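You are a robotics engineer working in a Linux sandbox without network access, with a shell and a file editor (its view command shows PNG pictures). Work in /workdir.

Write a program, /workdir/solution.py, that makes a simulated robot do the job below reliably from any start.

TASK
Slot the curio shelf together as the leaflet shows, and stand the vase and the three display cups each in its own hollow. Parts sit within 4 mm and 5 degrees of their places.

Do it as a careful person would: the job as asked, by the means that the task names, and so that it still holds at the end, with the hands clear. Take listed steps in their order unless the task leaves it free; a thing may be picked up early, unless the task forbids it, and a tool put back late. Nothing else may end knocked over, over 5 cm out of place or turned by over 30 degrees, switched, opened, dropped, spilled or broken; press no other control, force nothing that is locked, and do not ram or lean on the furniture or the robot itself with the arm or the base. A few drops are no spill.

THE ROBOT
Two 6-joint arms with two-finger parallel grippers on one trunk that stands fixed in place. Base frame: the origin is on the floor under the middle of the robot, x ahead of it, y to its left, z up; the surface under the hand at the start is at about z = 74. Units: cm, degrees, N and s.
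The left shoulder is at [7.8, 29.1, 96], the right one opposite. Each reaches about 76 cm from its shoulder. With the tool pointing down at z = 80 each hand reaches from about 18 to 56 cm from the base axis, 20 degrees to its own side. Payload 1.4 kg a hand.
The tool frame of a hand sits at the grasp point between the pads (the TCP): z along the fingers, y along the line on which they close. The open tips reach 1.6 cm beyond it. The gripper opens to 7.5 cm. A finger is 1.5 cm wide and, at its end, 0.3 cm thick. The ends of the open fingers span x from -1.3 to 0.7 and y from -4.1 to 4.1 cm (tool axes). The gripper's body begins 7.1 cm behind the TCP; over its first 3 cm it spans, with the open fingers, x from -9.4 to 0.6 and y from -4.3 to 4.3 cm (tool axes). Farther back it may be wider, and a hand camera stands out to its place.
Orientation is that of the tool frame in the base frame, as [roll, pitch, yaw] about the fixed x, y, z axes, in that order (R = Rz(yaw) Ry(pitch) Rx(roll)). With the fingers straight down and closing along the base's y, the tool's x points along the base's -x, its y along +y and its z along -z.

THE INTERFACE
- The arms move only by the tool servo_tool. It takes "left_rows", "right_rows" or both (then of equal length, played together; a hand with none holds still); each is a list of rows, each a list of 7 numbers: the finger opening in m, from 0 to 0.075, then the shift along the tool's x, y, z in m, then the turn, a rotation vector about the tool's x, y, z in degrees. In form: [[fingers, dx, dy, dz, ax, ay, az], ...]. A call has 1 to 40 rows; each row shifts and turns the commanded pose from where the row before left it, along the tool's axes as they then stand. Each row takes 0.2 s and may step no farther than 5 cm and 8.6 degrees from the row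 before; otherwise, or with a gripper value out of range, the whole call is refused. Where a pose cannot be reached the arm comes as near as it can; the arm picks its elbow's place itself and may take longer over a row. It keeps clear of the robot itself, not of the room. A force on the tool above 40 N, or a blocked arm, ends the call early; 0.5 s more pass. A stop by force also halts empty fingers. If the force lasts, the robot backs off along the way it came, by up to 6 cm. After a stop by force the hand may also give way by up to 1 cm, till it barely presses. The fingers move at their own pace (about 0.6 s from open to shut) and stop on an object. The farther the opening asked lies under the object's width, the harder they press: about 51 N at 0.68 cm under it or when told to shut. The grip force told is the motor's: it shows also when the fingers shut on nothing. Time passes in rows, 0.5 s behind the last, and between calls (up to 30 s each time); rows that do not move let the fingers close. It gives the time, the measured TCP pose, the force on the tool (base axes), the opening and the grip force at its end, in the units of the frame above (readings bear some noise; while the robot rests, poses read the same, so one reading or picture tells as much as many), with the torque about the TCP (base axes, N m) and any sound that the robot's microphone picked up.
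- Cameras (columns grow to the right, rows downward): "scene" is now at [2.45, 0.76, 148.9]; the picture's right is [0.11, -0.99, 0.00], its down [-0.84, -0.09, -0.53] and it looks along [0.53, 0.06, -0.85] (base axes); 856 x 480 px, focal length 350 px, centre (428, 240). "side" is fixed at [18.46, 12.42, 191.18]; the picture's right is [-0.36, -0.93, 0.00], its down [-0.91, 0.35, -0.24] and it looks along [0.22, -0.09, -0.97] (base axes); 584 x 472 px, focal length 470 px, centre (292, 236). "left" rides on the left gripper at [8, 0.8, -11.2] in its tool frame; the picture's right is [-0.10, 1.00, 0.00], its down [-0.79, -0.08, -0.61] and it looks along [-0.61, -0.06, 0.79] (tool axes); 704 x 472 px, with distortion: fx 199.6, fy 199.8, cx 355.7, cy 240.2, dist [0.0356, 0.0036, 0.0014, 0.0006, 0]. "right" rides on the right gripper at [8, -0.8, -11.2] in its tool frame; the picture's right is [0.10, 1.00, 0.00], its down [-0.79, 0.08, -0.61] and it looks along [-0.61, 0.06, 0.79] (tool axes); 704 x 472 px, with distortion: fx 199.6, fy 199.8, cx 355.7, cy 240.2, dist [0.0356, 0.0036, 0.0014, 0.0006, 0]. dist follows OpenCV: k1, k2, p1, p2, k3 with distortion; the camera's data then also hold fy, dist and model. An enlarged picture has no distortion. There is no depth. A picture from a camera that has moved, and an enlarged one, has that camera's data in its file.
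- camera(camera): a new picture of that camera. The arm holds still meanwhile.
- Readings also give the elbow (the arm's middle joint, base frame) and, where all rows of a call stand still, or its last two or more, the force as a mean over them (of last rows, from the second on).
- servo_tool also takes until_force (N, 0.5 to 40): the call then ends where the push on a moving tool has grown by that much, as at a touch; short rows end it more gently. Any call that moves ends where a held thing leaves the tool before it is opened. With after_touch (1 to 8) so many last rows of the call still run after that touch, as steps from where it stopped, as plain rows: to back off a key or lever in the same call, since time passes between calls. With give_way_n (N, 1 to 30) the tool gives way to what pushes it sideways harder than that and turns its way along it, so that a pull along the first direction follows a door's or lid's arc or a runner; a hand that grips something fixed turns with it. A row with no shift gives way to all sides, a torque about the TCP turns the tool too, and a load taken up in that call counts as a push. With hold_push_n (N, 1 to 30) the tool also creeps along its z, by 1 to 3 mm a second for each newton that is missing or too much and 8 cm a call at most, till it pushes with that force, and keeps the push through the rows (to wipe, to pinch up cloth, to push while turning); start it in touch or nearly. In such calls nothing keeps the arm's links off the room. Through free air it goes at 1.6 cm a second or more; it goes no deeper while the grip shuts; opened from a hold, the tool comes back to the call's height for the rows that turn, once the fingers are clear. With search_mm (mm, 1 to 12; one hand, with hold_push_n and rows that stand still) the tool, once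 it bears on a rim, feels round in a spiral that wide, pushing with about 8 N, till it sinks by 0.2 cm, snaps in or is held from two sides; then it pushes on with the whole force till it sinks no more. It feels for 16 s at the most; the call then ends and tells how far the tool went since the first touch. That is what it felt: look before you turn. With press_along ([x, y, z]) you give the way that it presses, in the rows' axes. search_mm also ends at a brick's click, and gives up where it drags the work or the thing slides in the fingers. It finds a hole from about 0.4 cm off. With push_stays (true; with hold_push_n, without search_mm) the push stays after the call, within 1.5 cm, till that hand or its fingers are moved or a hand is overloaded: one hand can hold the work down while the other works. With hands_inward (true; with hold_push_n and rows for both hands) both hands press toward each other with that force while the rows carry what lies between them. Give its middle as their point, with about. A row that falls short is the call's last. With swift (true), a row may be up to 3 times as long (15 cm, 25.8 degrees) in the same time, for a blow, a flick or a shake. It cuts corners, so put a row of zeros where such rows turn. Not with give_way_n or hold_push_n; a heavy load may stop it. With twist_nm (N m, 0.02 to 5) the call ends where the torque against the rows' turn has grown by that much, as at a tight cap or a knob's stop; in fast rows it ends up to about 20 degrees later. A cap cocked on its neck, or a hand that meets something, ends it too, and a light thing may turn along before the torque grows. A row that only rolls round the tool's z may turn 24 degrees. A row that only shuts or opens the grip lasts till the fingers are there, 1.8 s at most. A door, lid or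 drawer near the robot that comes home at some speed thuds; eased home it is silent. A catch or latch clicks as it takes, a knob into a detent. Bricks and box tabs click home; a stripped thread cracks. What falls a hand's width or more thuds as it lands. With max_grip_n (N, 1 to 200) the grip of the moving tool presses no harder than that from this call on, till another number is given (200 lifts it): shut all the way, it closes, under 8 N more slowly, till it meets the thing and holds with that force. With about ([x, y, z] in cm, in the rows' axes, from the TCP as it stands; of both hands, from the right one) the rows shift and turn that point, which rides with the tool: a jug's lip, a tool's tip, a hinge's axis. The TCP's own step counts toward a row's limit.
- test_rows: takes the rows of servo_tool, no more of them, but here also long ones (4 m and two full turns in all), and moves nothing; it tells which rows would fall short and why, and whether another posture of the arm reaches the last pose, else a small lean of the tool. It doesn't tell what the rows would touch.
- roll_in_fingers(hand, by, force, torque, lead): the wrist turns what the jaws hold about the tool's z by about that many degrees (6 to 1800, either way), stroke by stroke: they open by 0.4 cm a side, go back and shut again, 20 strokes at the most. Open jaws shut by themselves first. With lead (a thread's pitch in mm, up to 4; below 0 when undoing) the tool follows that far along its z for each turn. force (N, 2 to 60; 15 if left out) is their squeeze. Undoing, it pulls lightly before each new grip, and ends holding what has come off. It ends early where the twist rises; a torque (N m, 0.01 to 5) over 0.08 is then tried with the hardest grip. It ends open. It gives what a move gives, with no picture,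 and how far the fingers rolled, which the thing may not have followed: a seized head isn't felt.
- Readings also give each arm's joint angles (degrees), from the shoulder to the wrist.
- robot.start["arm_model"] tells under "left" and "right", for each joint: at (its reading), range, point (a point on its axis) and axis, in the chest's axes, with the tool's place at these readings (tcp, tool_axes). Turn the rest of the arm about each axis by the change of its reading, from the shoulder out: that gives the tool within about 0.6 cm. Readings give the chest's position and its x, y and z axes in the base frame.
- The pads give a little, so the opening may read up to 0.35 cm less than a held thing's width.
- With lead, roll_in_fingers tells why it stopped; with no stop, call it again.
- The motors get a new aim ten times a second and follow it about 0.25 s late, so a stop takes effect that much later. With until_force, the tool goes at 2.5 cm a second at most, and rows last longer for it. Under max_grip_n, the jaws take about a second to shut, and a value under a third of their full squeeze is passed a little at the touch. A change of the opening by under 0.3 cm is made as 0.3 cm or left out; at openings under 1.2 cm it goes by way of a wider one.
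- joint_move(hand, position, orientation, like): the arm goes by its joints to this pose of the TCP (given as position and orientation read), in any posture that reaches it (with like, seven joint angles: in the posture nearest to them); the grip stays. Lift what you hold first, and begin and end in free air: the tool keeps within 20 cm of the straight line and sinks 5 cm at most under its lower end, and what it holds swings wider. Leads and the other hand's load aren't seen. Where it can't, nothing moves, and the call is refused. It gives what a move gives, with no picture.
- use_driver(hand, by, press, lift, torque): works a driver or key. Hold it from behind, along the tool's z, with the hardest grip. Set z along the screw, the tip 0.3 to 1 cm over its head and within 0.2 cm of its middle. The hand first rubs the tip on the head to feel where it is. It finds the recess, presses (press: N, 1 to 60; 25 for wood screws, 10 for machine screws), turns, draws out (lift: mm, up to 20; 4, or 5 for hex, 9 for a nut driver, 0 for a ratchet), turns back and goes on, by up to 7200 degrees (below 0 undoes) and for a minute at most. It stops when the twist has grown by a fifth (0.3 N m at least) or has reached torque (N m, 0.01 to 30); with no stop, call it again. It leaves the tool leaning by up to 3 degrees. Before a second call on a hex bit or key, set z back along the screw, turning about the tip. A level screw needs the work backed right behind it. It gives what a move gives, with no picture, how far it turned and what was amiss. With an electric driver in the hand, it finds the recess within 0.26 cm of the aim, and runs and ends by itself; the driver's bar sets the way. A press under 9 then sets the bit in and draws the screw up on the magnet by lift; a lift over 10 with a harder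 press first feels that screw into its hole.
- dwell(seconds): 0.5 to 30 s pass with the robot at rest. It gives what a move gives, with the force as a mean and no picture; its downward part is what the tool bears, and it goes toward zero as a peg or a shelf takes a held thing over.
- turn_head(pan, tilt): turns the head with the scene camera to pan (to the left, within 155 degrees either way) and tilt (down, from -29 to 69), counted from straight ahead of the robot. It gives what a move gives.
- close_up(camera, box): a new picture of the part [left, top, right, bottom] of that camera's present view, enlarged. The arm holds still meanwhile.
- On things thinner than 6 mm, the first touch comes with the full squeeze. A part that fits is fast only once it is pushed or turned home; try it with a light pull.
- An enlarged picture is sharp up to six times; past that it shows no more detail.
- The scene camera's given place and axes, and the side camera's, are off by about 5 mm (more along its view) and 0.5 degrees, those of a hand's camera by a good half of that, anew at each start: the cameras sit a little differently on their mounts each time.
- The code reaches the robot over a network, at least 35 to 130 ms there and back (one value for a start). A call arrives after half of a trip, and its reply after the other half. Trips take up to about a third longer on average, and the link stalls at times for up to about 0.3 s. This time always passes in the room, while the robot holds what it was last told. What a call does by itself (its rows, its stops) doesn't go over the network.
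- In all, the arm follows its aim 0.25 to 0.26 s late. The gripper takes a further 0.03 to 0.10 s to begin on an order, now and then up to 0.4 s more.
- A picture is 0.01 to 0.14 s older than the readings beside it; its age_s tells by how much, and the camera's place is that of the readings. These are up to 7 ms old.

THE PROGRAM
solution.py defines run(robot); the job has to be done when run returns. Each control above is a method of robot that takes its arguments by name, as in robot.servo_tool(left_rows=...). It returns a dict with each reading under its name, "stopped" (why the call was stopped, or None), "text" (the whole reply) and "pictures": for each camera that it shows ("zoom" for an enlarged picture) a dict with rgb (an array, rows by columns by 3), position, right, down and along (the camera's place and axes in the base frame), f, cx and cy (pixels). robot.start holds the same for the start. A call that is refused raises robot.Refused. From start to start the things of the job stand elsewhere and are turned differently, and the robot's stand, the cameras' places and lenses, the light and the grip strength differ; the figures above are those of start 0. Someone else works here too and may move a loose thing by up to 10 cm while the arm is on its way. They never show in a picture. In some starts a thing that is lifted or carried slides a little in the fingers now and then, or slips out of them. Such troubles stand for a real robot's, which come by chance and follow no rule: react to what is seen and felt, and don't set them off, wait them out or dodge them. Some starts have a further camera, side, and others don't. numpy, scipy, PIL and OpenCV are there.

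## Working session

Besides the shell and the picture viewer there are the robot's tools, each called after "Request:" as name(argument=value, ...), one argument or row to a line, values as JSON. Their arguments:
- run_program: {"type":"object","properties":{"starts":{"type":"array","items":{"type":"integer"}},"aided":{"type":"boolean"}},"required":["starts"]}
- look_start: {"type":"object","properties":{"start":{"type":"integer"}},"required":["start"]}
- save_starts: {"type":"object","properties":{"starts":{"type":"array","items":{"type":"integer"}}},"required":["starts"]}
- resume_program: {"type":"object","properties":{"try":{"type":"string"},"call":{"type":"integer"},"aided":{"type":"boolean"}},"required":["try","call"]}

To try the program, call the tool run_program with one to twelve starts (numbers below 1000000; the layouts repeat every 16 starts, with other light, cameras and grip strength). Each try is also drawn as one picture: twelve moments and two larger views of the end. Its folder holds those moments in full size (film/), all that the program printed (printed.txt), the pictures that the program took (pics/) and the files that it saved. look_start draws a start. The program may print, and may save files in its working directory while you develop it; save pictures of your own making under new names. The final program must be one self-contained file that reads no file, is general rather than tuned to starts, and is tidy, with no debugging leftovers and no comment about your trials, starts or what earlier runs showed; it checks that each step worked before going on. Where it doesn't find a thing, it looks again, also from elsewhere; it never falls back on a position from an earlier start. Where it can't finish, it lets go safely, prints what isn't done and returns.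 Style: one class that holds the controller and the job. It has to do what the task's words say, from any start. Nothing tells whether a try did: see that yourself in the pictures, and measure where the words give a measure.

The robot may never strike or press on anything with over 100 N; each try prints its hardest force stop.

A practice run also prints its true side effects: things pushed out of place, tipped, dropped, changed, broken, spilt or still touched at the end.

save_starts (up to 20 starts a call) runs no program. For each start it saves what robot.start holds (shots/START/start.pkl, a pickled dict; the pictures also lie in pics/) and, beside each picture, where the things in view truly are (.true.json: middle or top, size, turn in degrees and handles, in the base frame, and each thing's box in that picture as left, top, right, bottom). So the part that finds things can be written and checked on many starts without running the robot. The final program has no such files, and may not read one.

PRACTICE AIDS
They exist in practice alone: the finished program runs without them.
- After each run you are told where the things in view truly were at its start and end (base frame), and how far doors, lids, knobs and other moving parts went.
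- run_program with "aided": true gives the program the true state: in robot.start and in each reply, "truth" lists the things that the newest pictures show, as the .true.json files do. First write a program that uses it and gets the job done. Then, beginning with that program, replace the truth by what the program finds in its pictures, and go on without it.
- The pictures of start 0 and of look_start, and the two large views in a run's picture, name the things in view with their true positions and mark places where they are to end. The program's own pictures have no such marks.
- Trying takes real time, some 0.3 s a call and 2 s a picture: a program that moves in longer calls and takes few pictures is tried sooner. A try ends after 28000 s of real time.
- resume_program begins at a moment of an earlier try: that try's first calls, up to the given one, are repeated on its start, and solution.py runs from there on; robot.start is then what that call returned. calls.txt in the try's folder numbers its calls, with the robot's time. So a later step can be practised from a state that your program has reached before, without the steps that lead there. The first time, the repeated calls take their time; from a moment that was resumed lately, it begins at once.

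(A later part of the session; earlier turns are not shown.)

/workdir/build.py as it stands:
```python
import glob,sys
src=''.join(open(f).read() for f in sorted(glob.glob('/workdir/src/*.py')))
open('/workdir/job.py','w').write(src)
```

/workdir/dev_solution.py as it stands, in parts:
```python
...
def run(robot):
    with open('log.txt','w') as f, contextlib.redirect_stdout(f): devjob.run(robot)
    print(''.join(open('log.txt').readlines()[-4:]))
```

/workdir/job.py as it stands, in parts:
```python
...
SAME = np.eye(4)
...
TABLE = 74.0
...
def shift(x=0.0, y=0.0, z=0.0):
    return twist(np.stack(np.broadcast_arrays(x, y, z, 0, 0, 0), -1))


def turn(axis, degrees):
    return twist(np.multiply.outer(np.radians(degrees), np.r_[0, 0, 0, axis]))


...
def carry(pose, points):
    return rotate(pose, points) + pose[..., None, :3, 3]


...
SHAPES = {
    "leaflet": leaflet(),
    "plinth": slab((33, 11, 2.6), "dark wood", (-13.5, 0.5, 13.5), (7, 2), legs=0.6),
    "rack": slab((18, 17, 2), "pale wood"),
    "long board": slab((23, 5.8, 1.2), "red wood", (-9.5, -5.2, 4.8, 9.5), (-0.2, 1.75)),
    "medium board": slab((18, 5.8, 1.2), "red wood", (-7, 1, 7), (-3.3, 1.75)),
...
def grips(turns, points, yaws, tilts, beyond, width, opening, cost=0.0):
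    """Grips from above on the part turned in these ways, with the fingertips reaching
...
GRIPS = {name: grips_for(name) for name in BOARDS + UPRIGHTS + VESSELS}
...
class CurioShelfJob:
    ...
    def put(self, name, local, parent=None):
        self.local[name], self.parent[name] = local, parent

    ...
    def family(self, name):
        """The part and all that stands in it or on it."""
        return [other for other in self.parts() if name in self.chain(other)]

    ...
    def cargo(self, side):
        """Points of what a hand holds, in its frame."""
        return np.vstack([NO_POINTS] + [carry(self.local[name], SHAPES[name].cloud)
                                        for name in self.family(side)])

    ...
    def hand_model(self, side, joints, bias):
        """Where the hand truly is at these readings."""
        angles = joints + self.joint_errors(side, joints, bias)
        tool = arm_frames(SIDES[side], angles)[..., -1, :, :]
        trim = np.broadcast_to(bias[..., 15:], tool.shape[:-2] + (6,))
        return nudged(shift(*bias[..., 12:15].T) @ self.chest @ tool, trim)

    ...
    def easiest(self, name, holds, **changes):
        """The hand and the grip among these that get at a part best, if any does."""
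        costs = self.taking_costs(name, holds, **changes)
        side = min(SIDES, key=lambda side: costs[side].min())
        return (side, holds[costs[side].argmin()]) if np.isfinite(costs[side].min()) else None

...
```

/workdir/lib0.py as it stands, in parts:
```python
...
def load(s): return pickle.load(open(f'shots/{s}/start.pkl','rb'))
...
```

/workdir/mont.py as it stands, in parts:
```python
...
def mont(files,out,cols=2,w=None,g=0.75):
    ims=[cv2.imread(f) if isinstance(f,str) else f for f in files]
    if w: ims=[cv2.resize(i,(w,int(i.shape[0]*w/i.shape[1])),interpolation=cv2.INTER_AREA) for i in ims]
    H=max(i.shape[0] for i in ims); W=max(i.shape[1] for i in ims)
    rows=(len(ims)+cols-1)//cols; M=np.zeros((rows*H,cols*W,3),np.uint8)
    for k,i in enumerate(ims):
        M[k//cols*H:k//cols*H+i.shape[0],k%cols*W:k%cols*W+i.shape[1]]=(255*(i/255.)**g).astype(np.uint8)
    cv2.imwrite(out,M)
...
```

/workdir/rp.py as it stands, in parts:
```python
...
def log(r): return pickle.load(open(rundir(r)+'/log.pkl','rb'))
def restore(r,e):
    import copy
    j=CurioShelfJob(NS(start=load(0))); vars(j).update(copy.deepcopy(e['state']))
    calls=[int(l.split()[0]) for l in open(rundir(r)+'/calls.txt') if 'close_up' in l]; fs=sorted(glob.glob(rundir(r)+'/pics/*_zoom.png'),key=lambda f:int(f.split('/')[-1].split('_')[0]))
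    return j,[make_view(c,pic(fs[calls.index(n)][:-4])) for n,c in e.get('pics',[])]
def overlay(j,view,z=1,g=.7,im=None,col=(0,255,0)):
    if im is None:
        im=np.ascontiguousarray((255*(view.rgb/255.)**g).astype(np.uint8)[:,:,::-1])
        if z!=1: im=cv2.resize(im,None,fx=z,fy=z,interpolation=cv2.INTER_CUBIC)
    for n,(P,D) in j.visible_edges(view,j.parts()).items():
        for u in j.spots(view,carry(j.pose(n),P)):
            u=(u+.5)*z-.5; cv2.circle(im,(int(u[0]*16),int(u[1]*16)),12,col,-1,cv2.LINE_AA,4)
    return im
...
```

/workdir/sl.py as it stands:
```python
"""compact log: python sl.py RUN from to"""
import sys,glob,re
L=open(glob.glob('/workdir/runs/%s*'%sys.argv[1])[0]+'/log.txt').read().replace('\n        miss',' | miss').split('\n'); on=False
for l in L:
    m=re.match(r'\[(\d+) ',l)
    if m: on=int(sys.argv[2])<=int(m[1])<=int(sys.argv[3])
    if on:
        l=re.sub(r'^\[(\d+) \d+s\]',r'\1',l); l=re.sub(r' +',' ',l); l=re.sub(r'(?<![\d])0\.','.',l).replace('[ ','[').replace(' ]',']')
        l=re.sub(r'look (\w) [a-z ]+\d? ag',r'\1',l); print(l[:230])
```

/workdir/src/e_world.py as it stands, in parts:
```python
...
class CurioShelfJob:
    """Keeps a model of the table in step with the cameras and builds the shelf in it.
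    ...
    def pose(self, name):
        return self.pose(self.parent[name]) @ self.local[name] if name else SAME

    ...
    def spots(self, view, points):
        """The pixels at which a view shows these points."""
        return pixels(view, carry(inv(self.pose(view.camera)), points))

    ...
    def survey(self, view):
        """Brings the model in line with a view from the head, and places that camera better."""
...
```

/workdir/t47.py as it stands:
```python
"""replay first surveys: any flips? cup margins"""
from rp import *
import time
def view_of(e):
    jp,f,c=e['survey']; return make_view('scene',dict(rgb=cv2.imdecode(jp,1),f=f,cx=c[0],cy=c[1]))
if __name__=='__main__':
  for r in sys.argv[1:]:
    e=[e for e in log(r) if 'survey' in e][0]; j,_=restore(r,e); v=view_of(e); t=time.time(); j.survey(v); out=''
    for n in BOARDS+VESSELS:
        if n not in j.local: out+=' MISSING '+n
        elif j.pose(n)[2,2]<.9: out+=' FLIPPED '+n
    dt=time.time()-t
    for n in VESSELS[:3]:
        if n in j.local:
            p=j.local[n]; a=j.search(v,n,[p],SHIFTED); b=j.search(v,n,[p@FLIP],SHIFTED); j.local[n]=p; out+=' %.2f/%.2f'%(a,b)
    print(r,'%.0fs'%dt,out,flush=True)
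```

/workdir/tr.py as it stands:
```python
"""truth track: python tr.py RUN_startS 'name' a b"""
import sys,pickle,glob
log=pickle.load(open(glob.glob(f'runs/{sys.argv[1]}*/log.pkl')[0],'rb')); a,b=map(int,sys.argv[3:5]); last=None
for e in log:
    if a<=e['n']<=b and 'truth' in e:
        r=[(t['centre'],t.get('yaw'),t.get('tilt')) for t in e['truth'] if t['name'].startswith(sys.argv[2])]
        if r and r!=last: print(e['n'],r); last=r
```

```bash
cd /workdir
cat ev2.py; python ev2.py 036 2>&1 | sed -E 's/ S built [0-9]+ strays \{\}//g; s/!! call [0-9]+ \[heard: [a-z, ]+\] \[[^]]*\] \[[^]]*\]/thud/g' | grep -E "^== (144|145|146|147|151|153|155|157|158)" | python -c "
import sys,re
for l in sys.stdin:
    l=re.sub(r'S built \d+ strays ','',l); l=re.sub(r', \[\(\[[^)]*\)\]','',l); l=re.sub(r'\d+ \*[^;]*; ','',l); l=re.sub(r'\d+ thud; ','',l)
    ev=l.strip().split('; '); out=[]; seen={}
    for e in ev:
        k=re.sub(r'[-\d.]+','',e); seen[k]=seen.get(k,0)+1
        if seen[k]<=2 or 'TOSS' in e: out.append(e)
    print('; '.join(out)[:1500])
"
```

```text
"""only unusual events: python ev2.py RUN"""
import sys,glob,re
for d in sorted(glob.glob('/workdir/runs/%s*'%sys.argv[1])):
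    n=0; out=[]; last=''; prev=None
    for l in open(d+'/log.txt'):
        m=re.match(r'\[(\d+) ',l); n=int(m[1]) if m else n
        if re.search(r'look |watch |miss \d|press 3 |width|placed real|END',l): continue
        l=re.sub(r'^\[(\d+) \d+s\]','',l.strip()); l=re.sub(r' +',' ',l).strip(); l=l.replace('short upright ','u').replace(' on plinth','').replace('. ',' ').replace('[ ','[').replace("'",'')
        if l.startswith(('TAKE','HANDOVER')) or l.startswith('PLACE') and ' on ' not in l:
            last=re.sub(r' (w|\[).*','',l).replace('TAKE ','T').replace('PLACE ','P').replace('left','L').replace('right','R'); continue
        if 'test drop' in l: continue
        l=l.replace('Setback: the ','!').replace(' nearest known ',' was ').replace('tall upright','tall').replace('DROP ','D ')
        l=re.sub(r'\*\* call \d+ ','*',l)
        if re.match(r'S built \d+$',l): continue
        l=re.sub(r'SURVEY \d+s','S',l).replace(' missing []','').replace(' off {}','')
        if re.fullmatch(r'S built \d+',l):
            b=int(l.split()[-1]); ok=b==(globals().get('pb',-1))+1 or b==0; pb=b
            continue
        l=re.sub(r' real \d+s robot \d+s','',l)
        if l==prev: continue
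        prev=l; out.append('%d%s %s'%(n,'(%s)'%last if last else '',l[:230])); last=''
    print('==',d.split('start')[-1],'; '.join(out))
== 144 8; 50(PL u5); 79(PL u4) TOSS u4 [55.12 15.85 79.92] row 3; 87; 96(PR tall upR) thud; 97 TOSS tall [55.82 -9.98 98.03] row 5; 104 {tall: ([63.6, -32.8, 74.6], 0.0)}; 104 !tall is out of reach.; 108 {tall: ([63.6, -32.8, 74.6], -0.01)}; 108 !tall is out of reach.; 137(TL medium board) PLACE left medium board on None; 151 !medium board or its place isnt where it should be.; 160(TL medium board) *medium shelf board at [33.4 35.7 74.6] 152.0 was [31.5 29.3 74.6]; 162 !medium board isnt where it was.; 179(HANDOVER medium board) TOSS medium board [38.44 30.1 83.85] row 2; 186 {tall: ([63.6, -32.8, 74.5], -0.01), medium board: ([35.6, 35.6, 74.6], 1.0)}; 246(PR medium board) {tall: ([63.6, -32.8, 74.6], -0.01)}; 285(PL blue cup) {tall: ([63.6, -32.7, 74.6], -0.01)}; 298(PL vase) thud; 299 TOSS vase [62.15 30.82 94 ] row 5; 306 {tall: ([63.6, -32.7, 74.6], -0.01), vase: ([69.9, 43.7, 76.5], -0.0)}; 306 !vase is out of reach.; 310 {tall: ([63.6, -32.7, 74.6], -0.01), vase: ([69.9, 43.7, 76.6], 0.03)}; 310 !vase is out of reach.; 370(PL u3) {tall: ([63.6, -32.7, 74.6], -0.01), vase: ([69.9, 43.7, 76.6], 0.05)}; 378 Not in place: tall, vase, long board, yellow cup, short upright, short upright, short board, red cup
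== 145 8; 18(PL u4) TOSS u4 [51.17 -10.07 86.96] row 3; 25 {u4: ([44.9, -17.2, 78.8], 1.0)} off {u4: [1.1, -0.4, -1.6]}; 65(PL u4); 103(PR u2); 113(PR tall upR) TOSS tall [53.27 -17.74 91.36] row 4; 120 S missing [tall] built 2 strays {}; 135(TR tall upR) !tall isnt where it was.; 142 {tall: ([61.6, -25.8, 76.9], -0.0)}; 196(PL tall upR); 208(HANDOVER medium board) TOSS medium board [36.21 8.7 85.76] row 6; 215 {medium board: ([33.2, 11.4, 74.6], 1.0)}; 272(PR medium board); 311(PL blue cup); 321(PL vase) TOSS vase [49.91 27.87 94.85] row 2; 328 {vase: ([41.7, 25.7, 76.5], 0.0)}; 335(TL vase) !! call 336 [stopped in row 12 (left hand): the held thing left the tool; the commanded pose is now the measured one] [6.1, 27.0, 0.0, 112.6, 25.7, 99.1, 35.5] [0.0, -9.9, 0.0, 74.4, 48.8, 90.4, 0.4]; 335 !left arm stopped: stopped in row 12 (left hand): the held thing left the tool; the commanded pose is now the measured one.; 343 {vase: ([41.2, 24.8, 76.5], -0.0)}; 349(TL vase) *bud vase at [41.6 24.3 76.4] 117.0 was [41.3 24.9 76.5]; 397(PR vase); 459(PL u1); 505(PR long board) TOSS long board [55.48 -0.6 90.56] row 3; 515; 515 Not in place: yellow cup, short upright, short upright, short board, red cup
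== 146 8; 33(PL u5) TOSS u5 [52.96 20.44 79.54] row 7; 41; 85(PR u4); 133(PR tall upR); 175(PL medium board); 212(PL blue cup); 221(PL vase) thud; 222 TOSS vase [50.65 32.69 102.24] row 4; 229 {vase: ([57.2, 33.9, 76.5], -0.0)}; 250(TR vase) !! call 251 [stopped in row 1 (right hand): the held thing left the tool; the commanded pose is now the measured one] [10.3, -9.5, 0.0, 126.6, 20.0, 28.2, -73.6] [34.6, 7.1, 0.0, 136.3, -61.2, 35.7, -26.8]; 250 !right hand has no hold of the vase.; 261; 272(TR vase) !right hand has no hold of the vase.; 330(PR vase); 376(PL u3); 437(PL long board); 437 Not in place: yellow cup, short upright, short upright, short board, red cup
== 147 8; 50(PL u5); 88(PR u4); 111(PR tall upR) TOSS tall [53.78 -11.52 83.38] row 4; 121; 144(PL medium board) TOSS medium board [53.68 8.64 83.76] row 7; 154 S missing [u5] built 2 strays {medium board: ([53.3, 8.8, 83.2], 1.0)}; 185(PL u3) *medium shelf board at [52.1 8.4 83.3] -88.0 was [52 9.1 83.2]; 190 TOSS u3 [51.7 17.79 75.98] row 6; 200 S missing [u5] built 3 strays {medium board: ([53.2, 8.7, 83.2], 1.0)}; 207(TL medium board) *uat [51.4 16.6 87.1] 77.0 was [52.3 15.7 87.5]; 209(PL medium board) *uat [51.5 16.3 88.7] 107.0 was [52.3 15.1 88.3]; 238 S missing [u5] built 4 strays {}; 242(TL blue cup) *uat [50.6 19.2 78 ] 92.0 was [51.7 16.2 79.6]; 247(PL blue cup) thud; 248 TOSS blue cup [55.29 17.29 91.01] row 5; 255 {blue cup: ([59.7, 20.9, 75.5], 1.0), u5: ([50.9, 18.4, 79.5], 0.86, [([51.6, 16.1, 79.6], 0), ([50.6, 19.2, 78.0], 149)])} off {u5: [-1.0, -0.4, 1.5]}; 290(PL blue cup) {u5: ([51.0, 18.5, 79.3], 0.86, [([51.6, 16.1, 79.6], 0), ([50.6, 19.2, 78.0], 149)])} off {u5: [-0.9, -0.3, 1.3]}; 299(PL vase) thud; 300 TOSS vase [62.84 37.29 104.4 ] row 6; 307 {u5: ([51.0, 18.5, 79.3], 0.86, [([51.6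, 16.1, 79.6], 0), ([50.6, 19.2, 78.0], 149)]), vase: ([76.6, 40.3, 76.5], 0.0)} off {u5: [-0.9, -0.3, 1.3]}; 307 !vase is out of reach.; 311 {u5: ([51.0, 18.5, 79.3], 0.86, [([51.6, 16.1, 79.6], 0), ([50.6, 19.2, 78.0], 149)]), vase: ([76.6, 40.3, 76.6], 0.03)} off {u5: [-0.9, -0.3, 1.3]}; 311 !vase is out of reach.; 340(TL u5) *display cup at [51.7 11.6 86.4] 28.0 was
== 151 8; 19(PR u5) thud; 20 TOSS u5 [51.55 -13.88 91.56] row 5; 27 {u5: ([46.3, -18.4, 74.6], -0.0)}; 86(PL u5); 124(PR u4); 149(PR tall upR) TOSS tall [60.03 -14.7 84.01] row 2; 159; 199(PL medium board); 209(TL blue cup) *display cup at [39.2 23 75.5] -151.0 was [38.8 23.6 75.5]; 240(PL blue cup); 249(PL vase) thud; 250 TOSS vase [51.16 24.38 102.3 ] row 4; 257 {vase: ([61.2, 17.7, 76.5], 0.0)}; 257 !vase is out of reach.; 261 {vase: ([61.2, 17.7, 76.6], 0.03)}; 261 !vase is out of reach.; 325(PR u2) {vase: ([61.0, 17.7, 76.6], 0.03)}; 355(PL long board) TOSS long board [51.64 -4.08 94.45] row 5; 362 {vase: ([61.0, 17.7, 76.7], 0.03), long board: ([56.4, -7.4, 77.8], -1.0)}; 364(TR long board) TURNED OVER long board [right camera] [-1 -1 1.] up -1.00; 364 !long board is the other way round.; 371 {vase: ([61.0, 17.7, 76.6], 0.03), long board: ([56.3, -7.6, 77.1], -1.0)}; 427(PL long board) {vase: ([61.1, 17.7, 76.7], 0.04)}; 437(TL vase) !left hand doesnt get to the vase.; 444 Not in place: vase, yellow cup, short upright, short upright, short board, red cup
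== 153 8; 67(PL u5); 109(PR u4); 147(PR tall upR); 203(PR medium board); 244(PL blue cup); 256(PL vase) TOSS vase [50.83 10.02 88.59] row 5; 263 {vase: ([49.6, 21.1, 78.8], 1.0)}; 298(PR vase); 355(PL u3); 362(TL long board) !! call 363 [stopped in row 10 (left hand): the held thing left the tool; the commanded pose is now the measured one] [29.3, 48.7, 0.0, 82.7, 25.1, 66.9, -40.4] [-0.1, -9.7, 0.0, 75.5, 50.3, 90.4, -0.3]; 362 !left arm stopped: stopped in row 10 (left hand): the held thing left the tool; the commanded pose is now the measured one.; 370 {long board: ([48.8, -2.2, 74.6], 1.0)}; 400(PR long board) TOSS long board [52.05 2.9 95.41] row 3; 407 TURNED OVER long board [scene] [-1 -1 1.] up -0.99; 407 {long board: ([48.7, 4.4, 75.6], -0.99)}; 465(PL long board); 465 Not in place: yellow cup, short upright, short upright, short board, red cup
== 155 8; 50(PL u1); 98(PR u3); 136(PR tall upR); 145(TL long board) PLACE left long board on None; 163; 201(PL medium board); 212(PL blue cup) thud; 213 TOSS blue cup [47.71 23.97 92.63] row 4; 220 {blue cup: ([43.1, 24.7, 75.5], 1.0)}; 255(PL blue cup); 266(PL vase) thud; 267 TOSS vase [60.48 29.45 94.08] row 6; 274 {vase: ([71.1, 43.8, 76.6], 0.04)}; 274 !vase is out of reach.; 278 {vase: ([71.1, 43.8, 76.6], 0.04)}; 278 !vase is out of reach.; 336(PL u2) {vase: ([71.1, 43.7, 76.7], 0.04)}; 354(HANDOVER long board) TOSS long board [42.98 -2.66 93.4 ] row 3; 361 {vase: ([71.0, 43.7, 76.7], 0.04), long board: ([42.3, -1.8, 74.6], 1.0)}; 422(PR long board) {vase: ([71.0, 43.8, 76.8], 0.04)}; 426 Not in place: vase, yellow cup, short upright, short upright, short board, red cup
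== 157 8; 50(PL u5); 77(PL u4) TOSS u4 [60.08 11.65 79.55] row 5; 85; 127(PR tall upR); 170(PR medium board) TOSS medium board [60.22 18.4 83.87] row 4; 180 {medium board: ([60.4, 18.7, 83.1], 1.0)}; 189(TR medium board) *uat [59.8 29.7 76.3] 89.0 was [60 24.8 79.6]; 218(PR medium board) !medium board doesnt sit right.; 228 {medium board: ([60.4, 19.2, 81.8], 0.98), u5: ([60.1, 30.6, 76.4], -0.43)}; 228 !u5 is out of reach.; 232 {medium board: ([60.4, 19.2, 81.8], 0.98), u5: ([60.1, 30.6, 76.4], -0.43)}; 232 !u5 is out of reach.; 254(TL vase) *bud vase at [40.1 43.4 78.8] -45.0 was [48.1 48.1 78.8]; 256 !vase isnt where it was.; 270(TL vase) !! call 271 [stopped in row 8 (left hand): the held thing left the tool; the commanded pose is now the measured one] [-9.1, 10.3, 0.0, 120.3, 27.3, 128.9, 60.0] [-0.1, -11.5, 0.0, 73.7, 49.7, 89.5, 0.7]; 270 !left arm stopped: stopped in row 8 (left hand): the held thing left the tool; the commanded pose is now the measured one.; 278 {medium board: ([60.4, 19.2, 81.8], 0.98), u5: ([60.2, 30.6, 76.3], -0.43), vase: ([40.6, 44.2, 78.8], 1.0)}; 289(PL vase) !! call 290 [stopped in row 5 (left hand): the held thing left the tool; the commanded pose is now the measured one] [-6.8, 5.7, 0.0, 120.3, 9.6, 104.7, 13.9] [-0.1, -11.5, 0.0, 73.6, 49.7, 89.5, 0.7]; 290 TOSS vase [47.53 39.09 86.08] row 7; 297 {medium board: ([60.4, 19.2, 81.8], 0.98), u5: ([60.2, 30.6, 76.3], -0.43), vase: ([42.4, 43.8, 78.8], 1.0)}; 332(PL vase) {medium board: ([60.4
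== 158 8; 46(PR u1); 88(PR u2); 132(PR tall upR); 161(TR medium board) PLACE right medium board on None; 180; 190(TL medium board) PLACE left medium board on None; 191 TOSS medium board [33.53 5.11 89 ] row 7; 198 {medium board: ([34.7, -3.7, 76.6], -0.32)} off {medium board: [2.1, -0.4, -1.5]}; 215(TL medium board) TURNED OVER medium board [left camera, scene] [1 -1 -1.] up -0.80; 215 !medium board is the other way round.; 224 off {medium board: [1.5, -0.7, 0.2]}; 274(PL medium board); 316(PL blue cup); 327(PL vase) *display cup at [39.7 55.2 75.7] 131.0 was [40.3 50.7 75.5]; 328 TOSS vase [47.16 33.57 97.77] row 6; 335 {vase: ([41.0, 49.6, 76.5], -0.0), yellow cup: ([39.5, 55.7, 76.2], -0.66)}; 399(PR vase) {yellow cup: ([39.3, 55.7, 76.3], -0.67)} off {yellow cup: [-0.5, -0.4, 0.8]}; 445(PR u3) {yellow cup: ([39.3, 55.7, 76.2], -0.68)} off {yellow cup: [-0.5, -0.4, 0.7]}; 488(PL long board) {yellow cup: ([39.3, 55.7, 76.3], -0.68)} off {yellow cup: [-0.5, -0.3, 0.8]}; 488 Not in place: yellow cup, short upright, short upright, short board, red cup
```

```bash
cd /workdir; python sl.py 036_start157 166 192 | cut -c1-210; python tr.py 036_start157 "medium" 160 192; python tr.py 036_start157 "shelf plinth" 160 192;  python sl.py 036_start147 140 156 | cut -c1-210; python sl.py 036_start144 137 162 | cut -c1-200
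```

```text
169 r .91/.87 hand [-.04 . -.01] .2° part [.03 . -.] .2° err [-.01 -.02 -.03] yaw -.4 | miss .10 above [1.17 1.16] lean .3 at [-.05 .02]
169 press 3 RIM
170 TOSS medium board [60.22 18.4 83.87] row 4
Setback: test drop.
180 SURVEY 11s missing [] built 3 strays {'medium board': ([60.4, 18.7, 83.1], 1.0, [([59.8, 17.7, 83.2], 0)])} off {}
180 TAKE right medium board w 1.2 at [2.96 -1.68 .] q [50. 77. 72. -62. 110. -87.]
182 r .81/.78 hand [-.02 -.01 .] .5° part [-.11 .01 .08] .2°
184 r .83/.82 hand [.09 -.07 .02] .2° part [.01 .03 -.05] .3°
186 r .82/.83 hand [-.07 .03 .04] .1° part [-. -.06 .02] .1°
187 width 1.18 57.2
189 r .77/.75 hand [-.07 .05 -.35] .5° part [-.01 . .02] .1°
 ** call 190 short upright at [59.8 29.7 76.3] 89.0 nearest known [60. 24.8 79.6]
191 r .76/.76 hand [.01 -. -.09] .1° part [. .01 .] .1°
191 PLACE right medium board on plinth
161 [([59.9, 17.7, 85.3], -91.0, 1)]
165 [([59.8, 17.7, 85.1], -91.0, 0)]
169 [([59.8, 17.7, 84.4], -91.0, 0)]
180 [([59.8, 17.7, 83.2], -91.0, 0)]
189 [([59.7, 17.2, 83.9], -91.0, 4)]
191 [([59.6, 17.3, 87.3], -90.0, 5)]
161 [([59.8, 11.2, 75.3], -91.0, 0)]
143 l .86/.84 hand [.02 . .05] .1° part [-. . .] .1° err [. -.01 .09] yaw .1 | miss .02 above [1.1 1.07] lean .3 at [. -.01]
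143 press 3 in
144 TOSS medium board [53.68 8.64 83.76] row 7
Setback: test drop.
154 SURVEY 17s missing ['short upright 5'] built 2 strays {'medium board': ([53.3, 8.8, 83.2], 1.0, [([52.0, 9.1, 83.2], 0)])} off {}
137 l .73/.82 hand [-.06 .03 -.06] .1° part [.01 .05 -.01] .7°
137 PLACE left medium board on None
141 l .84/.82 hand [-.14 -.46 -.11] .5° part [-.02 -. .06] 1.0° err [.05 -.15 .19] yaw .1 | miss .91 above [2.44 2.24] lean 1.1 at [-.47 -.78]
144 l .80/.82 hand [.03 -.02 -.] .1° part [. . .] .3° err [.01 -.19 .18] yaw .1 | miss .21 above [.47 .38] lean .6 at [-.19 -.04]
147 l .67/.78 hand [.01 -. .02] .1° part [.02 .01 .1] 1.2° err [-.05 -.21 .31] yaw .4 | miss .08 above [-.11 -.37] lean 1.3 at [-.01 .02]
151 l .24/.58 hand [-.15 -.01 -.08] .2° part [.11 -.06 -.] .0° err [-.33 -.69 3.84] yaw .1
Setback: the medium board or its place isn't where it should be.
158 SURVEY 11s missing [] built 2 strays {'tall upright': ([63.6, -32.8, 74.6], -.01, [([63.2, -32.5, 74.6], 90)])} off {}
158 TAKE left medium board w 1.35 at [-8.32 .51 1.43] q [-13. 35. 110. 24. 99. 47.]
160 l .95/.94 hand [-.02 .39 -.07] .4° part [-.01 -.01 -.] .0°
 ** call 161 medium shelf board at [33.4 35.7 74.6] 152.0 nearest known [31.5 29.3 74.6]
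162 l .05/.23 hand [.04 -.02 .03] .3° part [.03 .02 .] .2°
Setback: the medium board isn't where it was.
```

```bash
cd /workdir; cat > ev3.py <<'E'
import sys,re,subprocess
out=subprocess.run(['python','ev2.py',sys.argv[1]],capture_output=True,text=True).stdout; M=int(sys.argv[2]) if len(sys.argv)>2 else 1500
for l in out.strip().split('\n'):
    l=re.sub(r' S built \d+ strays \{\}','',l); l=re.sub(r'!! call \d+ \[([^]]*)\] \[[^]]*\] \[[^]]*\]',lambda m:m[1].replace('; the commanded pose is now the measured one','').replace('heard: ',''),l).replace('; the commanded pose is now the measured one','')
    l=re.sub(r'S built (\d+) strays ',r'b\1',l); l=re.sub(r', \[\(\[[^)]*\)(, \([^)]*\))*\]','',l); l=re.sub(r'\d+ \*[^;]*; ','',l); l=re.sub(r'\d+ thud; ','',l); l=re.sub(r'\d+ !(left|right) arm stopped[^;]*; ','',l)
    ev=l.strip().split('; '); o=[]; seen={}
    for e in ev:
        k=re.sub(r'[-\d.]+','',e); seen[k]=seen.get(k,0)+1
        if re.fullmatch(r'\d+(\(P[^)]*\))?',e): continue
        if seen[k]<=2 or 'TOSS' in e: o.append(e)
    print('; '.join(o)[:M])
E
python ev3.py 036_start148 2500; python ev3.py 036_start149 1500; python ev3.py 036_start150 1800
```

```text
== 148 8; 190(PR medium board) TOSS medium board [61.22 11.74 83.9 ] row 5; 200 S missing [u4] built 2 strays {medium board: ([60.9, 11.9, 83.4], 1.0)}; 222(TR u1) PLACE right u1 on rack; 236 TOSS u1 [44.17 -11.06 79.04] row 6; 246 b2{medium board: ([61.0, 11.9, 83.3], 1.0), u1: ([44.4, -10.6, 79.0], 1.0), u4: ([60.4, 19.7, 79.4], -0.26); 257(TR u1) PLACE right u1 on rack; 290 b2{medium board: ([60.9, 12.0, 83.4], 1.0), u4: ([60.4, 19.7, 79.9], -0.25)} off {u4: [-0.3, 0.8, 0.3]}; 334 b2{medium board: ([61.0, 12.0, 83.3], 1.0), u4: ([60.5, 19.8, 80.0], -0.23)} off {u4: [-0.2, 0.8, 0.4]}; 686 !u1 doesnt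 get into its place.; 699(TR medium board) *uat [59.8 18.5 82.4] -87.0 was [60.1 19.1 81.6]; 701 PLACE right medium board on None; 722 Setback: things arent where they were.; 779(TL blue cup) *display cup at [36 46.4 75.5] 166.0 was [35.3 46.6 75.5]; 819(PL vase) thud; 820 TOSS vase [72.47 32.81 100.15] row 7; 827 b5{vase: ([67.2, 46.3, 76.5], 0.0)}; 827 !vase is out of reach.; 831 b5{vase: ([67.2, 46.3, 76.5], 0.01)}; 831 !vase is out of reach.; 895(PL u1) b6{vase: ([67.1, 46.3, 76.6], 0.02)}; 909(HANDOVER long board) TOSS long board [40.72 15.78 82.67] row 4; 916 b6{vase: ([67.1, 46.2, 76.6], 0.02), long board: ([42.3, 20.9, 74.6], 1.0)}; 941(PR long board) *tall at [59.5 32.7 83.2] -88.0 was [59.5 31.8 83.2]; 979 Not in place: vase, yellow cup, short upright, short upright, short board, red cup
== 149 8; 100(PR tall upR) TOSS tall [57.26 -15.13 98.42] row 7; 107 S missing [tall] built 2 strays {}; 107 !tall is nowhere to be seen.; 127 S missing [tall] built 2 strays {}; 127 !tall is nowhere to be seen.; 173(TR tall upR) PLACE right tall on rack; 196 press 6 in; 201 press 10 in; 208 NOT IN; 208 PLACE right tall on None; 221 !tall or its place isnt where it should be.; 228 b2{tall: ([31.5, -37.6, 76.4], -0.04)}; 228 !tall is out of reach.; 232 b2{tall: ([31.5, -37.6, 76.4], -0.04)}; 232 !tall is out of reach.; 251(HANDOVER medium board) thud; 252 TOSS medium board [39.26 17.46 87.39] row 6; 259 b2{tall: ([31.5, -37.7, 76.3], -0.05), medium board: ([37.7, 23.2, 74.6], 1.0)}; 313(PR medium board) b3{tall: ([31.5, -37.6, 76.2], -0.06)}; 392(PL blue cup) TOSS blue cup [59.01 19.91 91.15] row 4; 399 b4{blue cup: ([71.0, 26.5, 75.5], -1.0)}; 462(PL vase) TOSS vase [45.8 36.17 92.96] row 4; 469 b5{vase: ([48.2, 44.2, 76.5], 0.0)}; 469 !vase is out of reach.; 473 b5{vase: ([48.1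, 44.2, 76.6], 0.03)}; 473 !vase is out of reach.; 535(PR u3) b6{vase: ([47.9, 44.1, 76.8], 0.03)}; 546(TL vase) PLACE left vase on None; 556 NOT IN; 556 PLACE left vase on None; 586(TL vase) PLACE left vase on None; 655(HANDOVER long board) thud; 656 TOSS long board [43.87 7.72 90.89] row 6; 663 b7{long board: ([43.3, 4.9, 74.6], 1.0)}; 719 Not in place: yellow cup, short upright, short upright, short board, red cup
== 150 8; 18(PL u5) TOSS u5 [49.21 -11.1 90.92] row 2; 25 b0{u5: ([45.1, -16.8, 79.3], 1.0)} off {u5: [0.6, -0.3, -1.1]}; 86(PR u4) TOSS u4 [56.5 7.2 79.91] row 4; 141(TL medium board) stopped in row 7 (left hand): the held thing left the tool; 149 b3{medium board: ([30.5, 24.8, 74.6], 1.0)}; 182(PL medium board) TOSS medium board [55.85 14.04 83.85] row 4; 192 b3{medium board: ([55.6, 14.4, 83.4], 1.0)}; 202(TR medium board) *uat [54.4 26 76.4] 98.0 was [54.5 21.2 79.6]; 231(PR medium board) !medium board doesnt sit right.; 241 b2{medium board: ([55.6, 14.9, 81.8], 0.98), u5: ([54.6, 26.2, 76.5], 0.44)}; 248(TL u5) *medium shelf board at [55.4 14.6 82.6] -81.0 was [55.4 14.8 82 ]; 250 !u5 isnt in the left hand as it should be.; 256(PL u5) *medium shelf board at [55.4 14.9 81.2] -82.0 was [55.4 14.8 82 ]; 266 !u5 or its place isnt where it should be.; 303(PL u5) NOT IN; 312(PL u5) *medium shelf board at [55.3 14.3 81 ] -82.0 was [55.4 14.9 81.2]; 330 NOT IN; 411(PL u5) *medium shelf board at [55.6 13.5 81 ] -82.0 was [55.3 14.3 81 ]; 429 NOT IN; 553(PL u5) !u5 doesnt get into its place.; 559 b2{medium board: ([55.8, 14.5, 80.6], 0.9)} off {medium board: [-0.1, 1.2, -0.5]}; 559 PLACE left u5 on None; 583 b2{medium board: ([55.7, 14.5, 80.6], 0.9)} off {medium board: [-0.2, 1.2, -0.5]}; 589(TL u5) *uat [32.3 15.7 74.6] -57.0 was [31.9 15.9 75.1]; 614(PL u5) *medium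 shelf board at [56 13 81.1] -82.0 was [55.6 13.5 81 ]; 710(PL u5) press 6 RIM; 766(PL u5) *medium shelf board at [56.4 12.6 81.3] -83.0 was [56 13 81.1]; 791(PL u5) press 6 RIM; 798 !u5 doesnt get into its place.; 804 S missing [u4] built 1 strays {medium board: ([56.3, 14.3, 80.7], 0.89)} off {medium board: [-0.1, 1.1, -0.6]}; 810 PLACE left u5 on rack; 840 S missing [u4] built 1 strays {medium board: ([56.3, 
```

```bash
cd /workdir; cat > t50.py <<'E'
from rp import *
from t47 import view_of
class J(CurioShelfJob):
    def agreement(s,result,names=None):
        a=CurioShelfJob.agreement(result,names)
        if sys._getframe(1).f_code.co_name=='keep':
            n=sys._getframe(2).f_locals['name']; print('   keep',n,sys._getframe(1).f_locals['step'],'%.2f'%a,(inv(s.pose('plinth'))@s.pose(n))[:3,3],'up %.2f'%s.pose(n)[2,2],result.hits.get(n))
        return a
ims=[]
for a in sys.argv[1:]:
    r,n=a.split(':'); e=[e for e in log(r) if 'survey' in e and e['n']==int(n)][0]; j,_=restore(r,e); j.__class__=J; v=view_of(e); print(r,n,list(j.strays),j.built); j.survey(v); print('  ->',list(j.strays),j.built,[n for n in SHAPES if n not in j.local])
    im=overlay(j,v); c=j.spots(v,j.pose('plinth')[:3,3][None]+[0,0,6])[0].astype(int); ims.append(im[max(c[1]-170,0):c[1]+170,max(c[0]-300,0):c[0]+300])
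mont(ims,'/workdir/v/a.png',cols=2,g=1)
E
python t50.py 036_start157:180 036_start150:192 036_start147:154 036_start148:200
```

```text
036_start157 180 ['medium board'] {0: 'short upright 5', 1: 'short upright 4', 2: 'tall upright'}
   keep medium board 3 0.83 [-6.5  -0.01  7.89] up 1.00 [162.96 186.25]
   keep medium board None 0.43 [17.6  14.01 -0.7 ] up 1.00 [ 65.58 143.29]
  -> [] {0: 'short upright 5', 1: 'short upright 4', 2: 'tall upright', 3: 'medium board'} []
036_start150 192 ['medium board'] {0: 'short upright 5', 1: 'short upright 4', 2: 'tall upright'}
   keep medium board 3 0.85 [-6.52  0.01  7.91] up 1.00 [175.98 196.7 ]
   keep medium board None 0.42 [-7.76  7.61 -0.7 ] up 1.00 [37.96 79.61]
  -> [] {0: 'short upright 5', 1: 'short upright 4', 2: 'tall upright', 3: 'medium board'} []
036_start147 154 ['medium board'] {0: 'short upright 5', 1: 'short upright 4', 2: 'tall upright'}
   keep medium board None 0.25 [-17.33   5.95  -0.7 ] up 1.00 [27.19 97.59]
   keep medium board None 0.86 [-6.53  0.07  7.95] up 1.00 [172.83 191.89]
   keep short upright 5 0 0.39 [-13.5   0.    4.3] up 1.00 [17.12 33.76]
   keep short upright 5 None 0.09 [35.85 -4.65  3.7 ] up 1.00 [ 9.46 96.15]
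   keep short upright 5 None 0.04 [24.08 -2.34  3.7 ] up 1.00 [ 3.32 79.79]
   keep short upright 5 None 0.10 [ 22.23 -11.75   3.7 ] up 1.00 [ 9.56 86.79]
   keep short upright 5 None 0.24 [13.39 13.56 -0.7 ] up 0.00 [ 5.59 13.6 ]
   keep short upright 5 None 0.55 [-13.44  -0.23   4.78] up 1.00 [26.49 37.74]
   keep short upright 5 0 0.39 [-13.5   0.    4.3] up 1.00 [17.12 33.76]
   keep short upright 5 None 0.09 [35.85 -4.65  3.7 ] up 1.00 [ 9.46 96.15]
   keep short upright 5 None 0.04 [24.08 -2.33  3.7 ] up 1.00 [ 3.32 79.79]
   keep short upright 5 None 0.10 [ 22.23 -11.75   3.7 ] up 1.00 [ 9.56 86.79]
   keep short upright 5 None 0.24 [13.39 13.57 -0.7 ] up -0.00 [ 5.59 13.6 ]
  -> ['medium board', 'short upright 5'] {1: 'short upright 4', 2: 'tall upright'} ['short upright 5']
036_start148 200 ['medium board'] {0: 'short upright 5', 1: 'short upright 4', 2: 'tall upright'}
   keep medium board 3 0.80 [-6.52 -0.02  7.91] up 1.00 [151.51 179.71]
   keep medium board None 0.42 [-5.23 -8.09 -0.7 ] up 1.00 [41.34 88.24]
  -> [] {0: 'short upright 5', 1: 'short upright 4', 2: 'tall upright', 3: 'medium board'} []
```

```bash
cd /workdir; cat dry.py; grep -n "def paced" -A16 src/a_geometry.py
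```

```text
"""offline dry run with ideal arms and no vision: python dry.py [-v] [-m module.Class] L.."""
import sys,time,pickle,io,contextlib,traceback,importlib
exec(open('/workdir/build.py').read())
from job import *; import job; from lib0 import load; from types import SimpleNamespace as NS
from multiprocessing import Pool
np.set_printoptions(precision=1,suppress=True,linewidth=200)
class Fake:
    class Refused(Exception): pass
    def __init__(s,L):
        s.start=load(L); s.r={k:v for k,v in s.start.items() if k!='pictures'}; s.chest=shift(*s.r['chest position']); s.n=0; s.truth=[]; s.pics=[]; s.real=0; s.busy=(); s.worst={}; s.rows=0
        s.T={a:arm_frames(g,np.delete(s.r[a+'_joint angles'],2))[-1] for a,g in SIDES.items()}
    def servo_tool(s,**k):
        s.n+=1; j=s.j; assert s.n<700
        for a,g in SIDES.items():
            rows=k.get(a+'_rows')
            if rows is None: continue
            assert 1<=len(rows)<=40; Q=[]
            for r in np.array(rows):
                assert norm(r[1:4])<=.05 and norm(r[4:])<=8.6 and 0<=r[0]<=.075,r
                s.T[a]=s.T[a]@twist(np.r_[r[1:4]*100,r[4:]*DEGREE]); q,sp=arm_joints(g,s.T[a],0); Q.append(q); assert sp>-.01
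            q=Q[-1]-FRICTION*j.arms[a].way; s.rows+=len(rows)
            s.r[a+'_joint angles']=np.insert(q,2,0); s.r[a+'_width']=r[0]*100 or j.arms[a].grip.width
            T=s.chest@s.T[a]; s.r[a+'_position']=T[:3,3].tolist(); s.r[a+'_orientation']=Rotation.from_matrix(T[:3,:3]).as_euler('xyz',degrees=True).tolist()
            if len(rows)>14 and not any(f.name in('press','lift_off') for f in traceback.extract_stack()):
                Q=np.array(Q); own=j.family(a); gap=(clearance(j.arm_balls(a,Q,s.r[a+'_width']),j.obstacles(a,own+[j.focus]),5)-ARM_RADII)
                if gap.min()<s.worst.get('gap',(9,))[0]: s.worst['gap']=(round(gap.min(),1),s.n,int(gap.min(0).argmin()),j.focus,'%d/%d'%(gap.min(1).argmin(),len(rows)),j.arm_balls(a,Q,s.r[a+'_width']).reshape(-1,3)[gap.argmin()].round(1).tolist(),[f.name for f in traceback.extract_stack()[-6:-3]])
                if own:
                    gap=clearance(carry(arm_frames(g,Q)[:-12,-1]@j.local[own[0]],SHAPES[own[0]].cloud)+s.chest[:3,3],j.obstacles(a,own),5)
                    if gap.min()<s.worst.get('cargo',(9,))[0]: s.worst['cargo']=(round(gap.min(),1),s.n,own[0],'%d/%d'%(gap.min(1).argmin(),len(rows)),[f.name for f in traceback.extract_stack()[-6:-3]])
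        s.r.update(stopped=None,text='',time=s.rows*.2+s.n*.6); return dict(s.r)
    def joint_move(s,**k): return dict(s.r)
    def turn_head(s,**k): return dict(s.r)
def make(base):
  class Dry(base):
    focus=None
    def look_around(s,*a):
        for side in list(s.at_work): s.park(side)
        if 'scene' not in s.local:
            local,parent,room,s.bare=pickle.load(open(f'/workdir/v/model{16+s.L}.pkl','rb')); s.room=[room[0],room[-1]]
            for n in local:
                if n in SHAPES or n=='scene': s.put(n,local[n],parent[n])
    def look(s,side,name,around=None):
        s.focus=name; return NS(hits={n:np.array([900.,1000]) for n in s.parts()})
    def belied(s,*a): return False
    def take(s,side,name,grip):
        s.focus=name; s.ev.append('T%s:%s%s'%(side[0].upper(),name.replace('short upright ','u').replace(' upright','').replace(' board','').replace(' cup',''),'' if name in VESSELS else '/%g'%grip.width)); super().take(side,name,grip)
    def draw_out(s,side,name,hook): s.focus=name; s.ev.append('DRAW'+side[0]); super().draw_out(side,name,hook)
    def watching_pose(s,side,name):
        h=super().watching_pose(side,name); p=carry(s.pose(name),feet(name)).mean(0)
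        s.ev.append('w-' if h is None else 'w%.0f'%np.degrees(np.arccos(unit(p-(h@CAMERA_MOUNTS[side])[:3,3])@unit(p-s.pose(OTHER[side]+' camera')[:3,3])))+'/%.0f'%norm(p-h[:3,3])); return h
    def place(s,name,base,*a):
        if base!='plinth': s.ev.append('aside(%s)'%base)
        return super().place(name,base,*a)
    def bear_down(s,side,motions,point,force): super().bear_down(side,motions,point,0)
    def sink(s,side,point,depth):
        a=s.pose(side); super().sink(side,point,depth); m=s.pose(side)@inv(a); e=np.r_[carry(m,point[None])[0]-point+depth*Z,untwist(m)[3:]*57]
        if np.abs(e).max()>.3: print('sink',e)
  return Dry
def one(L):
    base=CurioShelfJob
    if '-m' in sys.argv: m,c=sys.argv[sys.argv.index('-m')+1].split('.'); mod=importlib.import_module(m); mod.LIMIT=25; base=getattr(mod,c)
    f=Fake(L); j=f.j=make(base)(f); j.L=L; j.ev=[]; j.log=[]; j.t0=time.time(); out=io.StringIO()
    with contextlib.redirect_stdout(out):
        try: j.run()
        except Exception: traceback.print_exc(limit=-3,file=out)
    return '%d built %d calls %d cpu %.0fs %s\n   %s %s'%(L,len(j.built),f.n,time.time()-j.t0,str(f.worst).replace('np.float64',''),' '.join(j.ev[:45]) if '-v' in sys.argv else 'takes %d'%len(j.ev),out.getvalue()[-300:].replace('\n',' | '))
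if __name__=='__main__':
    with Pool(2) as p:
        for r in p.imap(one,[int(a) for a in sys.argv[1:] if a.isdigit()] or range(16)): print(r,flush=True)
187:def paced(sign, corners, speed):
188-    """Joint angles, one set a row, that ease along a line with these corners."""
189-    dense = np.vstack([np.linspace(a, b, 8, endpoint=False) for a, b in pairwise(corners)]
190-                      + [corners[-1]])
191-    tools = arm_frames(sign, dense)[:, -1]
192-    steps = offset(tools[:-1], tools[1:])
193-    effort = np.max([norm(steps[:, :3], axis=1), norm(steps[:, 3:], axis=1) / (1.9 * DEGREE),
194-                     np.abs(np.diff(dense, axis=0)).max(1) / 2.5], 0)
195-    effort = np.r_[0, np.cumsum(effort + 1e-9)]
196-    rows = np.arange(1, int(effort[-1] / speed) + 5)
197-    pace = np.minimum(np.minimum(rows / 2, rows[::-1] / 4), 1)
198-    return np.stack([np.interp(np.cumsum(pace) / pace.sum() * effort[-1], effort, angles)
199-                     for angles in dense.T], 1)
200-
201-
```

```bash
cd /workdir; cat > carry.py <<'E'
"""carry heights in dry runs: python dry.py -m carry.C L.."""
from job import *
import pickle,os
class C(CurioShelfJob):
    def send(s,side,aims,rest,*a,**k):
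        held=s.family(side)
        if held and len(aims)>15 and s.arms[side].opening==0 and not a and not k and np.abs(aims[-1]-s.arms[side].aim).max()>8:
            P=carry(s.hand_model(side,np.array(aims[:-8]),s.arms[side].bias),s.cargo(side))
            open('/tmp/carry_%d.pkl'%s.L,'ab').write(pickle.dumps((s.L,held[0],P[...,2].min(1)-TABLE,P.mean(1))))
        return super().send(side,aims,rest,*a,**k)
E
cat > carry_stat.py <<'E'
import pickle,glob,numpy as np,sys
np.set_printoptions(precision=0,suppress=True,linewidth=200)
R=[]
for f in sorted(glob.glob('/tmp/carry_*.pkl')):
    with open(f,'rb') as h:
        while h.peek(1): R.append(pickle.load(h))
for k in ('vase','blue cup','yellow cup','red cup','medium board','long board','short board','upright'):
    S=[r for r in R if k in r[1]]; H=np.concatenate([r[2] for r in S]); C=np.vstack([r[3] for r in S]); over=np.array([r[2].max()-max(r[2][0],r[2][-1]) for r in S]); E=np.concatenate([r[2][2:8] for r in S])
    print('%-13s n %d rows %.1f mean h %.1f early h %.1f overshoot mean %.1f max %.1f  x<27: %.2f  x min %.0f'%(k,len(S),len(H)/len(S),H.mean(),E.mean(),over.mean(),over.max(),(C[:,0]<27).mean(),C[:,0].min()))
if len(sys.argv)>1:
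    for r in R:
        if r[1]==sys.argv[1]: print(r[0],r[2][::2],r[3][::4,:2].round().astype(int).tolist())
E
rm -f /tmp/carry_*.pkl; time OMP_NUM_THREADS=1 python dry.py -m carry.C > v/dry_a.txt; python carry_stat.py vase
```

```text
vase          n 16 rows 27.1 mean h 14.7 early h 14.1 overshoot mean 13.6 max 18.7  x<27: 0.00  x min 32
blue cup      n 16 rows 20.9 mean h 15.1 early h 12.3 overshoot mean 4.1 max 31.6  x<27: 0.00  x min 27
yellow cup    n 16 rows 26.1 mean h 18.0 early h 11.8 overshoot mean 4.2 max 8.2  x<27: 0.00  x min 30
red cup       n 16 rows 25.2 mean h 22.5 early h 13.5 overshoot mean 3.7 max 5.7  x<27: 0.00  x min 29
medium board  n 25 rows 22.7 mean h 13.0 early h 11.1 overshoot mean 3.2 max 11.0  x<27: 0.01  x min 24
long board    n 31 rows 24.0 mean h 18.5 early h 15.1 overshoot mean 5.1 max 23.5  x<27: 0.00  x min 29
short board   n 32 rows 24.9 mean h 22.1 early h 17.3 overshoot mean 4.2 max 12.7  x<27: 0.01  x min 25
upright       n 107 rows 22.1 mean h 15.3 early h 13.4 overshoot mean 5.0 max 17.6  x<27: 0.00  x min 28
0 [ 5. 10. 15. 15. 16. 16. 16. 16. 17. 14.  9.  7.] [[64, 42], [62, 42], [61, 31], [59, 21], [55, 12], [54, 10]]
1 [ 5. 10. 15. 17. 17. 17. 17. 17. 17. 16. 11.  8.  7.] [[50, 31], [50, 31], [53, 23], [55, 13], [54, 3], [55, -2], [55, -2]]
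10 [ 5. 11. 15. 15. 15. 14. 14. 14. 14. 14. 11.  8.  7.] [[65, 41], [63, 40], [65, 29], [64, 18], [61, 7], [57, -1], [57, -1]]
11 [ 5. 10. 11. 12. 13. 14. 15. 16. 17. 11.  8.  7.] [[63, 43], [63, 37], [61, 26], [58, 16], [52, 7], [53, 7]]
12 [ 5. 10. 15. 21. 23. 24. 24. 25. 21. 16. 11.  8.  7.] [[52, 34], [54, 34], [53, 31], [52, 21], [50, 14], [50, 14], [49, 14]]
13 [ 5.  9. 11. 12. 14. 16. 18. 20. 22. 24. 26. 21. 16. 11.  8.  7.] [[48, 48], [52, 43], [56, 34], [57, 25], [56, 15], [53, 7], [57, 5], [59, 4]]
14 [ 5.  9. 13. 15. 17. 19. 21. 23. 22. 17. 11.  8.  7.] [[32, 41], [39, 42], [45, 35], [49, 26], [50, 18], [49, 18], [48, 19]]
15 [ 5.  9. 10. 11. 12. 13. 14. 16. 17. 14.  9.  7.] [[55, 40], [57, 34], [58, 23], [56, 13], [52, 3], [52, 1]]
2 [ 5. 10. 15. 21. 23. 22. 21. 20. 19. 18. 17. 15. 14. 11.  8.  7.] [[48, 33], [51, 33], [53, 31], [55, 24], [57, 17], [58, 9], [58, 2], [58, 0]]
3 [ 5. 10. 15. 20. 24. 25. 24. 22. 21. 19. 18. 16. 15. 14.  9.  7.] [[71, 38], [68, 38], [63, 37], [63, 29], [63, 19], [60, 9], [56, 0], [52, -5]]
4 [ 5. 10. 15. 18. 20. 21. 21. 22. 20. 15. 10.  9.] [[81, 45], [78, 45], [75, 37], [68, 29], [60, 25], [60, 25]]
5 [ 5.  9. 14. 19. 23. 22. 21. 21. 20. 19. 18. 18. 17. 16. 15. 14.  9.  7.] [[35, 42], [42, 42], [46, 42], [51, 35], [54, 27], [57, 20], [59, 12], [59, 3], [59, -1]]
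6 [ 5. 10. 15. 16. 15. 15. 14. 14. 14. 11.  8.  7.] [[72, 32], [70, 32], [68, 23], [64, 13], [59, 4], [58, 2]]
7 [ 5. 10. 15. 20. 23. 22. 21. 19. 18. 16. 14.  9.  7.] [[49, 25], [52, 23], [53, 21], [57, 11], [59, 1], [58, -9], [58, -9]]
8 [ 5.  9. 10. 12. 14. 15. 17. 19. 20. 22. 24. 24. 19. 14.  9.  7.] [[43, 51], [48, 46], [52, 38], [54, 29], [54, 20], [52, 12], [53, 8], [54, 7]]
9 [ 5. 10. 15. 20. 23. 22. 21. 20. 18. 17. 15. 11.  8.  7.] [[46, 31], [50, 30], [53, 28], [58, 19], [62, 9], [63, -1], [63, -5]]
real	5m11.043s
user	10m8.530s
sys	0m1.867s
```

```bash
cd /workdir; cat > t51.py <<'E'
from rp import *
import job
from types import SimpleNamespace as NS
j=CurioShelfJob(NS(start=load(0)))
top=SHAPES['vase'].half[2]; mouth,belly=(0,0,top-.3),(0,0,-.7)
def cover(G,title):
    print(title,len(G))
    for y in (20,42):
        row=[]
        for x in (40,50,58,64,70,76):
            ok=[]
            for yaw in range(0,360,20):
                j.put('vase',shift(x,y,TABLE)@turn(Z,yaw+7)@shift(z=2.48)@turn(Y,88)@turn(Z,yaw*1.37))
                ok.append(j.easiest('vase',G) is not None)
            row.append('%d:%s'%(x,''.join('.#'[o] for o in ok)))
        print('  ',y,' '.join(row))
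if __name__=='__main__':
    G=GRIPS['vase']; cover(G,'now')
    cover([g for g in G if g.width<3],'mouth')
    cover(grips([SAME],[belly],range(0,360,10),range(-150,151,20),.7,4.9,6.2,cost=2),'belly fine')
    cover(grips([SAME],[(0,0,top-1.4)],range(0,360,10),(-110,-90,-70,70,90,110),.7,2.1,4.2,cost=2),'neck')
E
time OMP_NUM_THREADS=1 python t51.py
```

```text
now 456
   20 40:################## 50:################## 58:################## 64:########...###..## 70:....##.....###.... 76:.....#.....##.....
   42 40:################## 50:################## 58:################## 64:########....###### 70:.....##.....##.#.. 76:......#.....#.....
mouth 396
   20 40:#########.######## 50:.#####.##..#####.. 58:..####..#..####... 64:...###.....###.... 70:....##.....###.... 76:.....#.....##.....
   42 40:########....###### 50:..#####.....#####. 58:...####.....#####. 64:....###.....####.. 70:.....##.....##.... 76:......#.....#.....
belly fine 576
   20 40:################## 50:################## 58:################## 64:################## 70:################## 76:.#................
   42 40:################## 50:################## 58:################## 64:################## 70:#####.########.### 76:..#...............
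neck 216
   20 40:################## 50:################## 58:################## 64:#################. 70:.#######.#######.. 76:..#####...#####...
   42 40:################## 50:################## 58:################## 64:.################# 70:..#######.#######. 76:...#####...#####..
real	0m8.782s
user	0m8.508s
sys	0m0.160s
```

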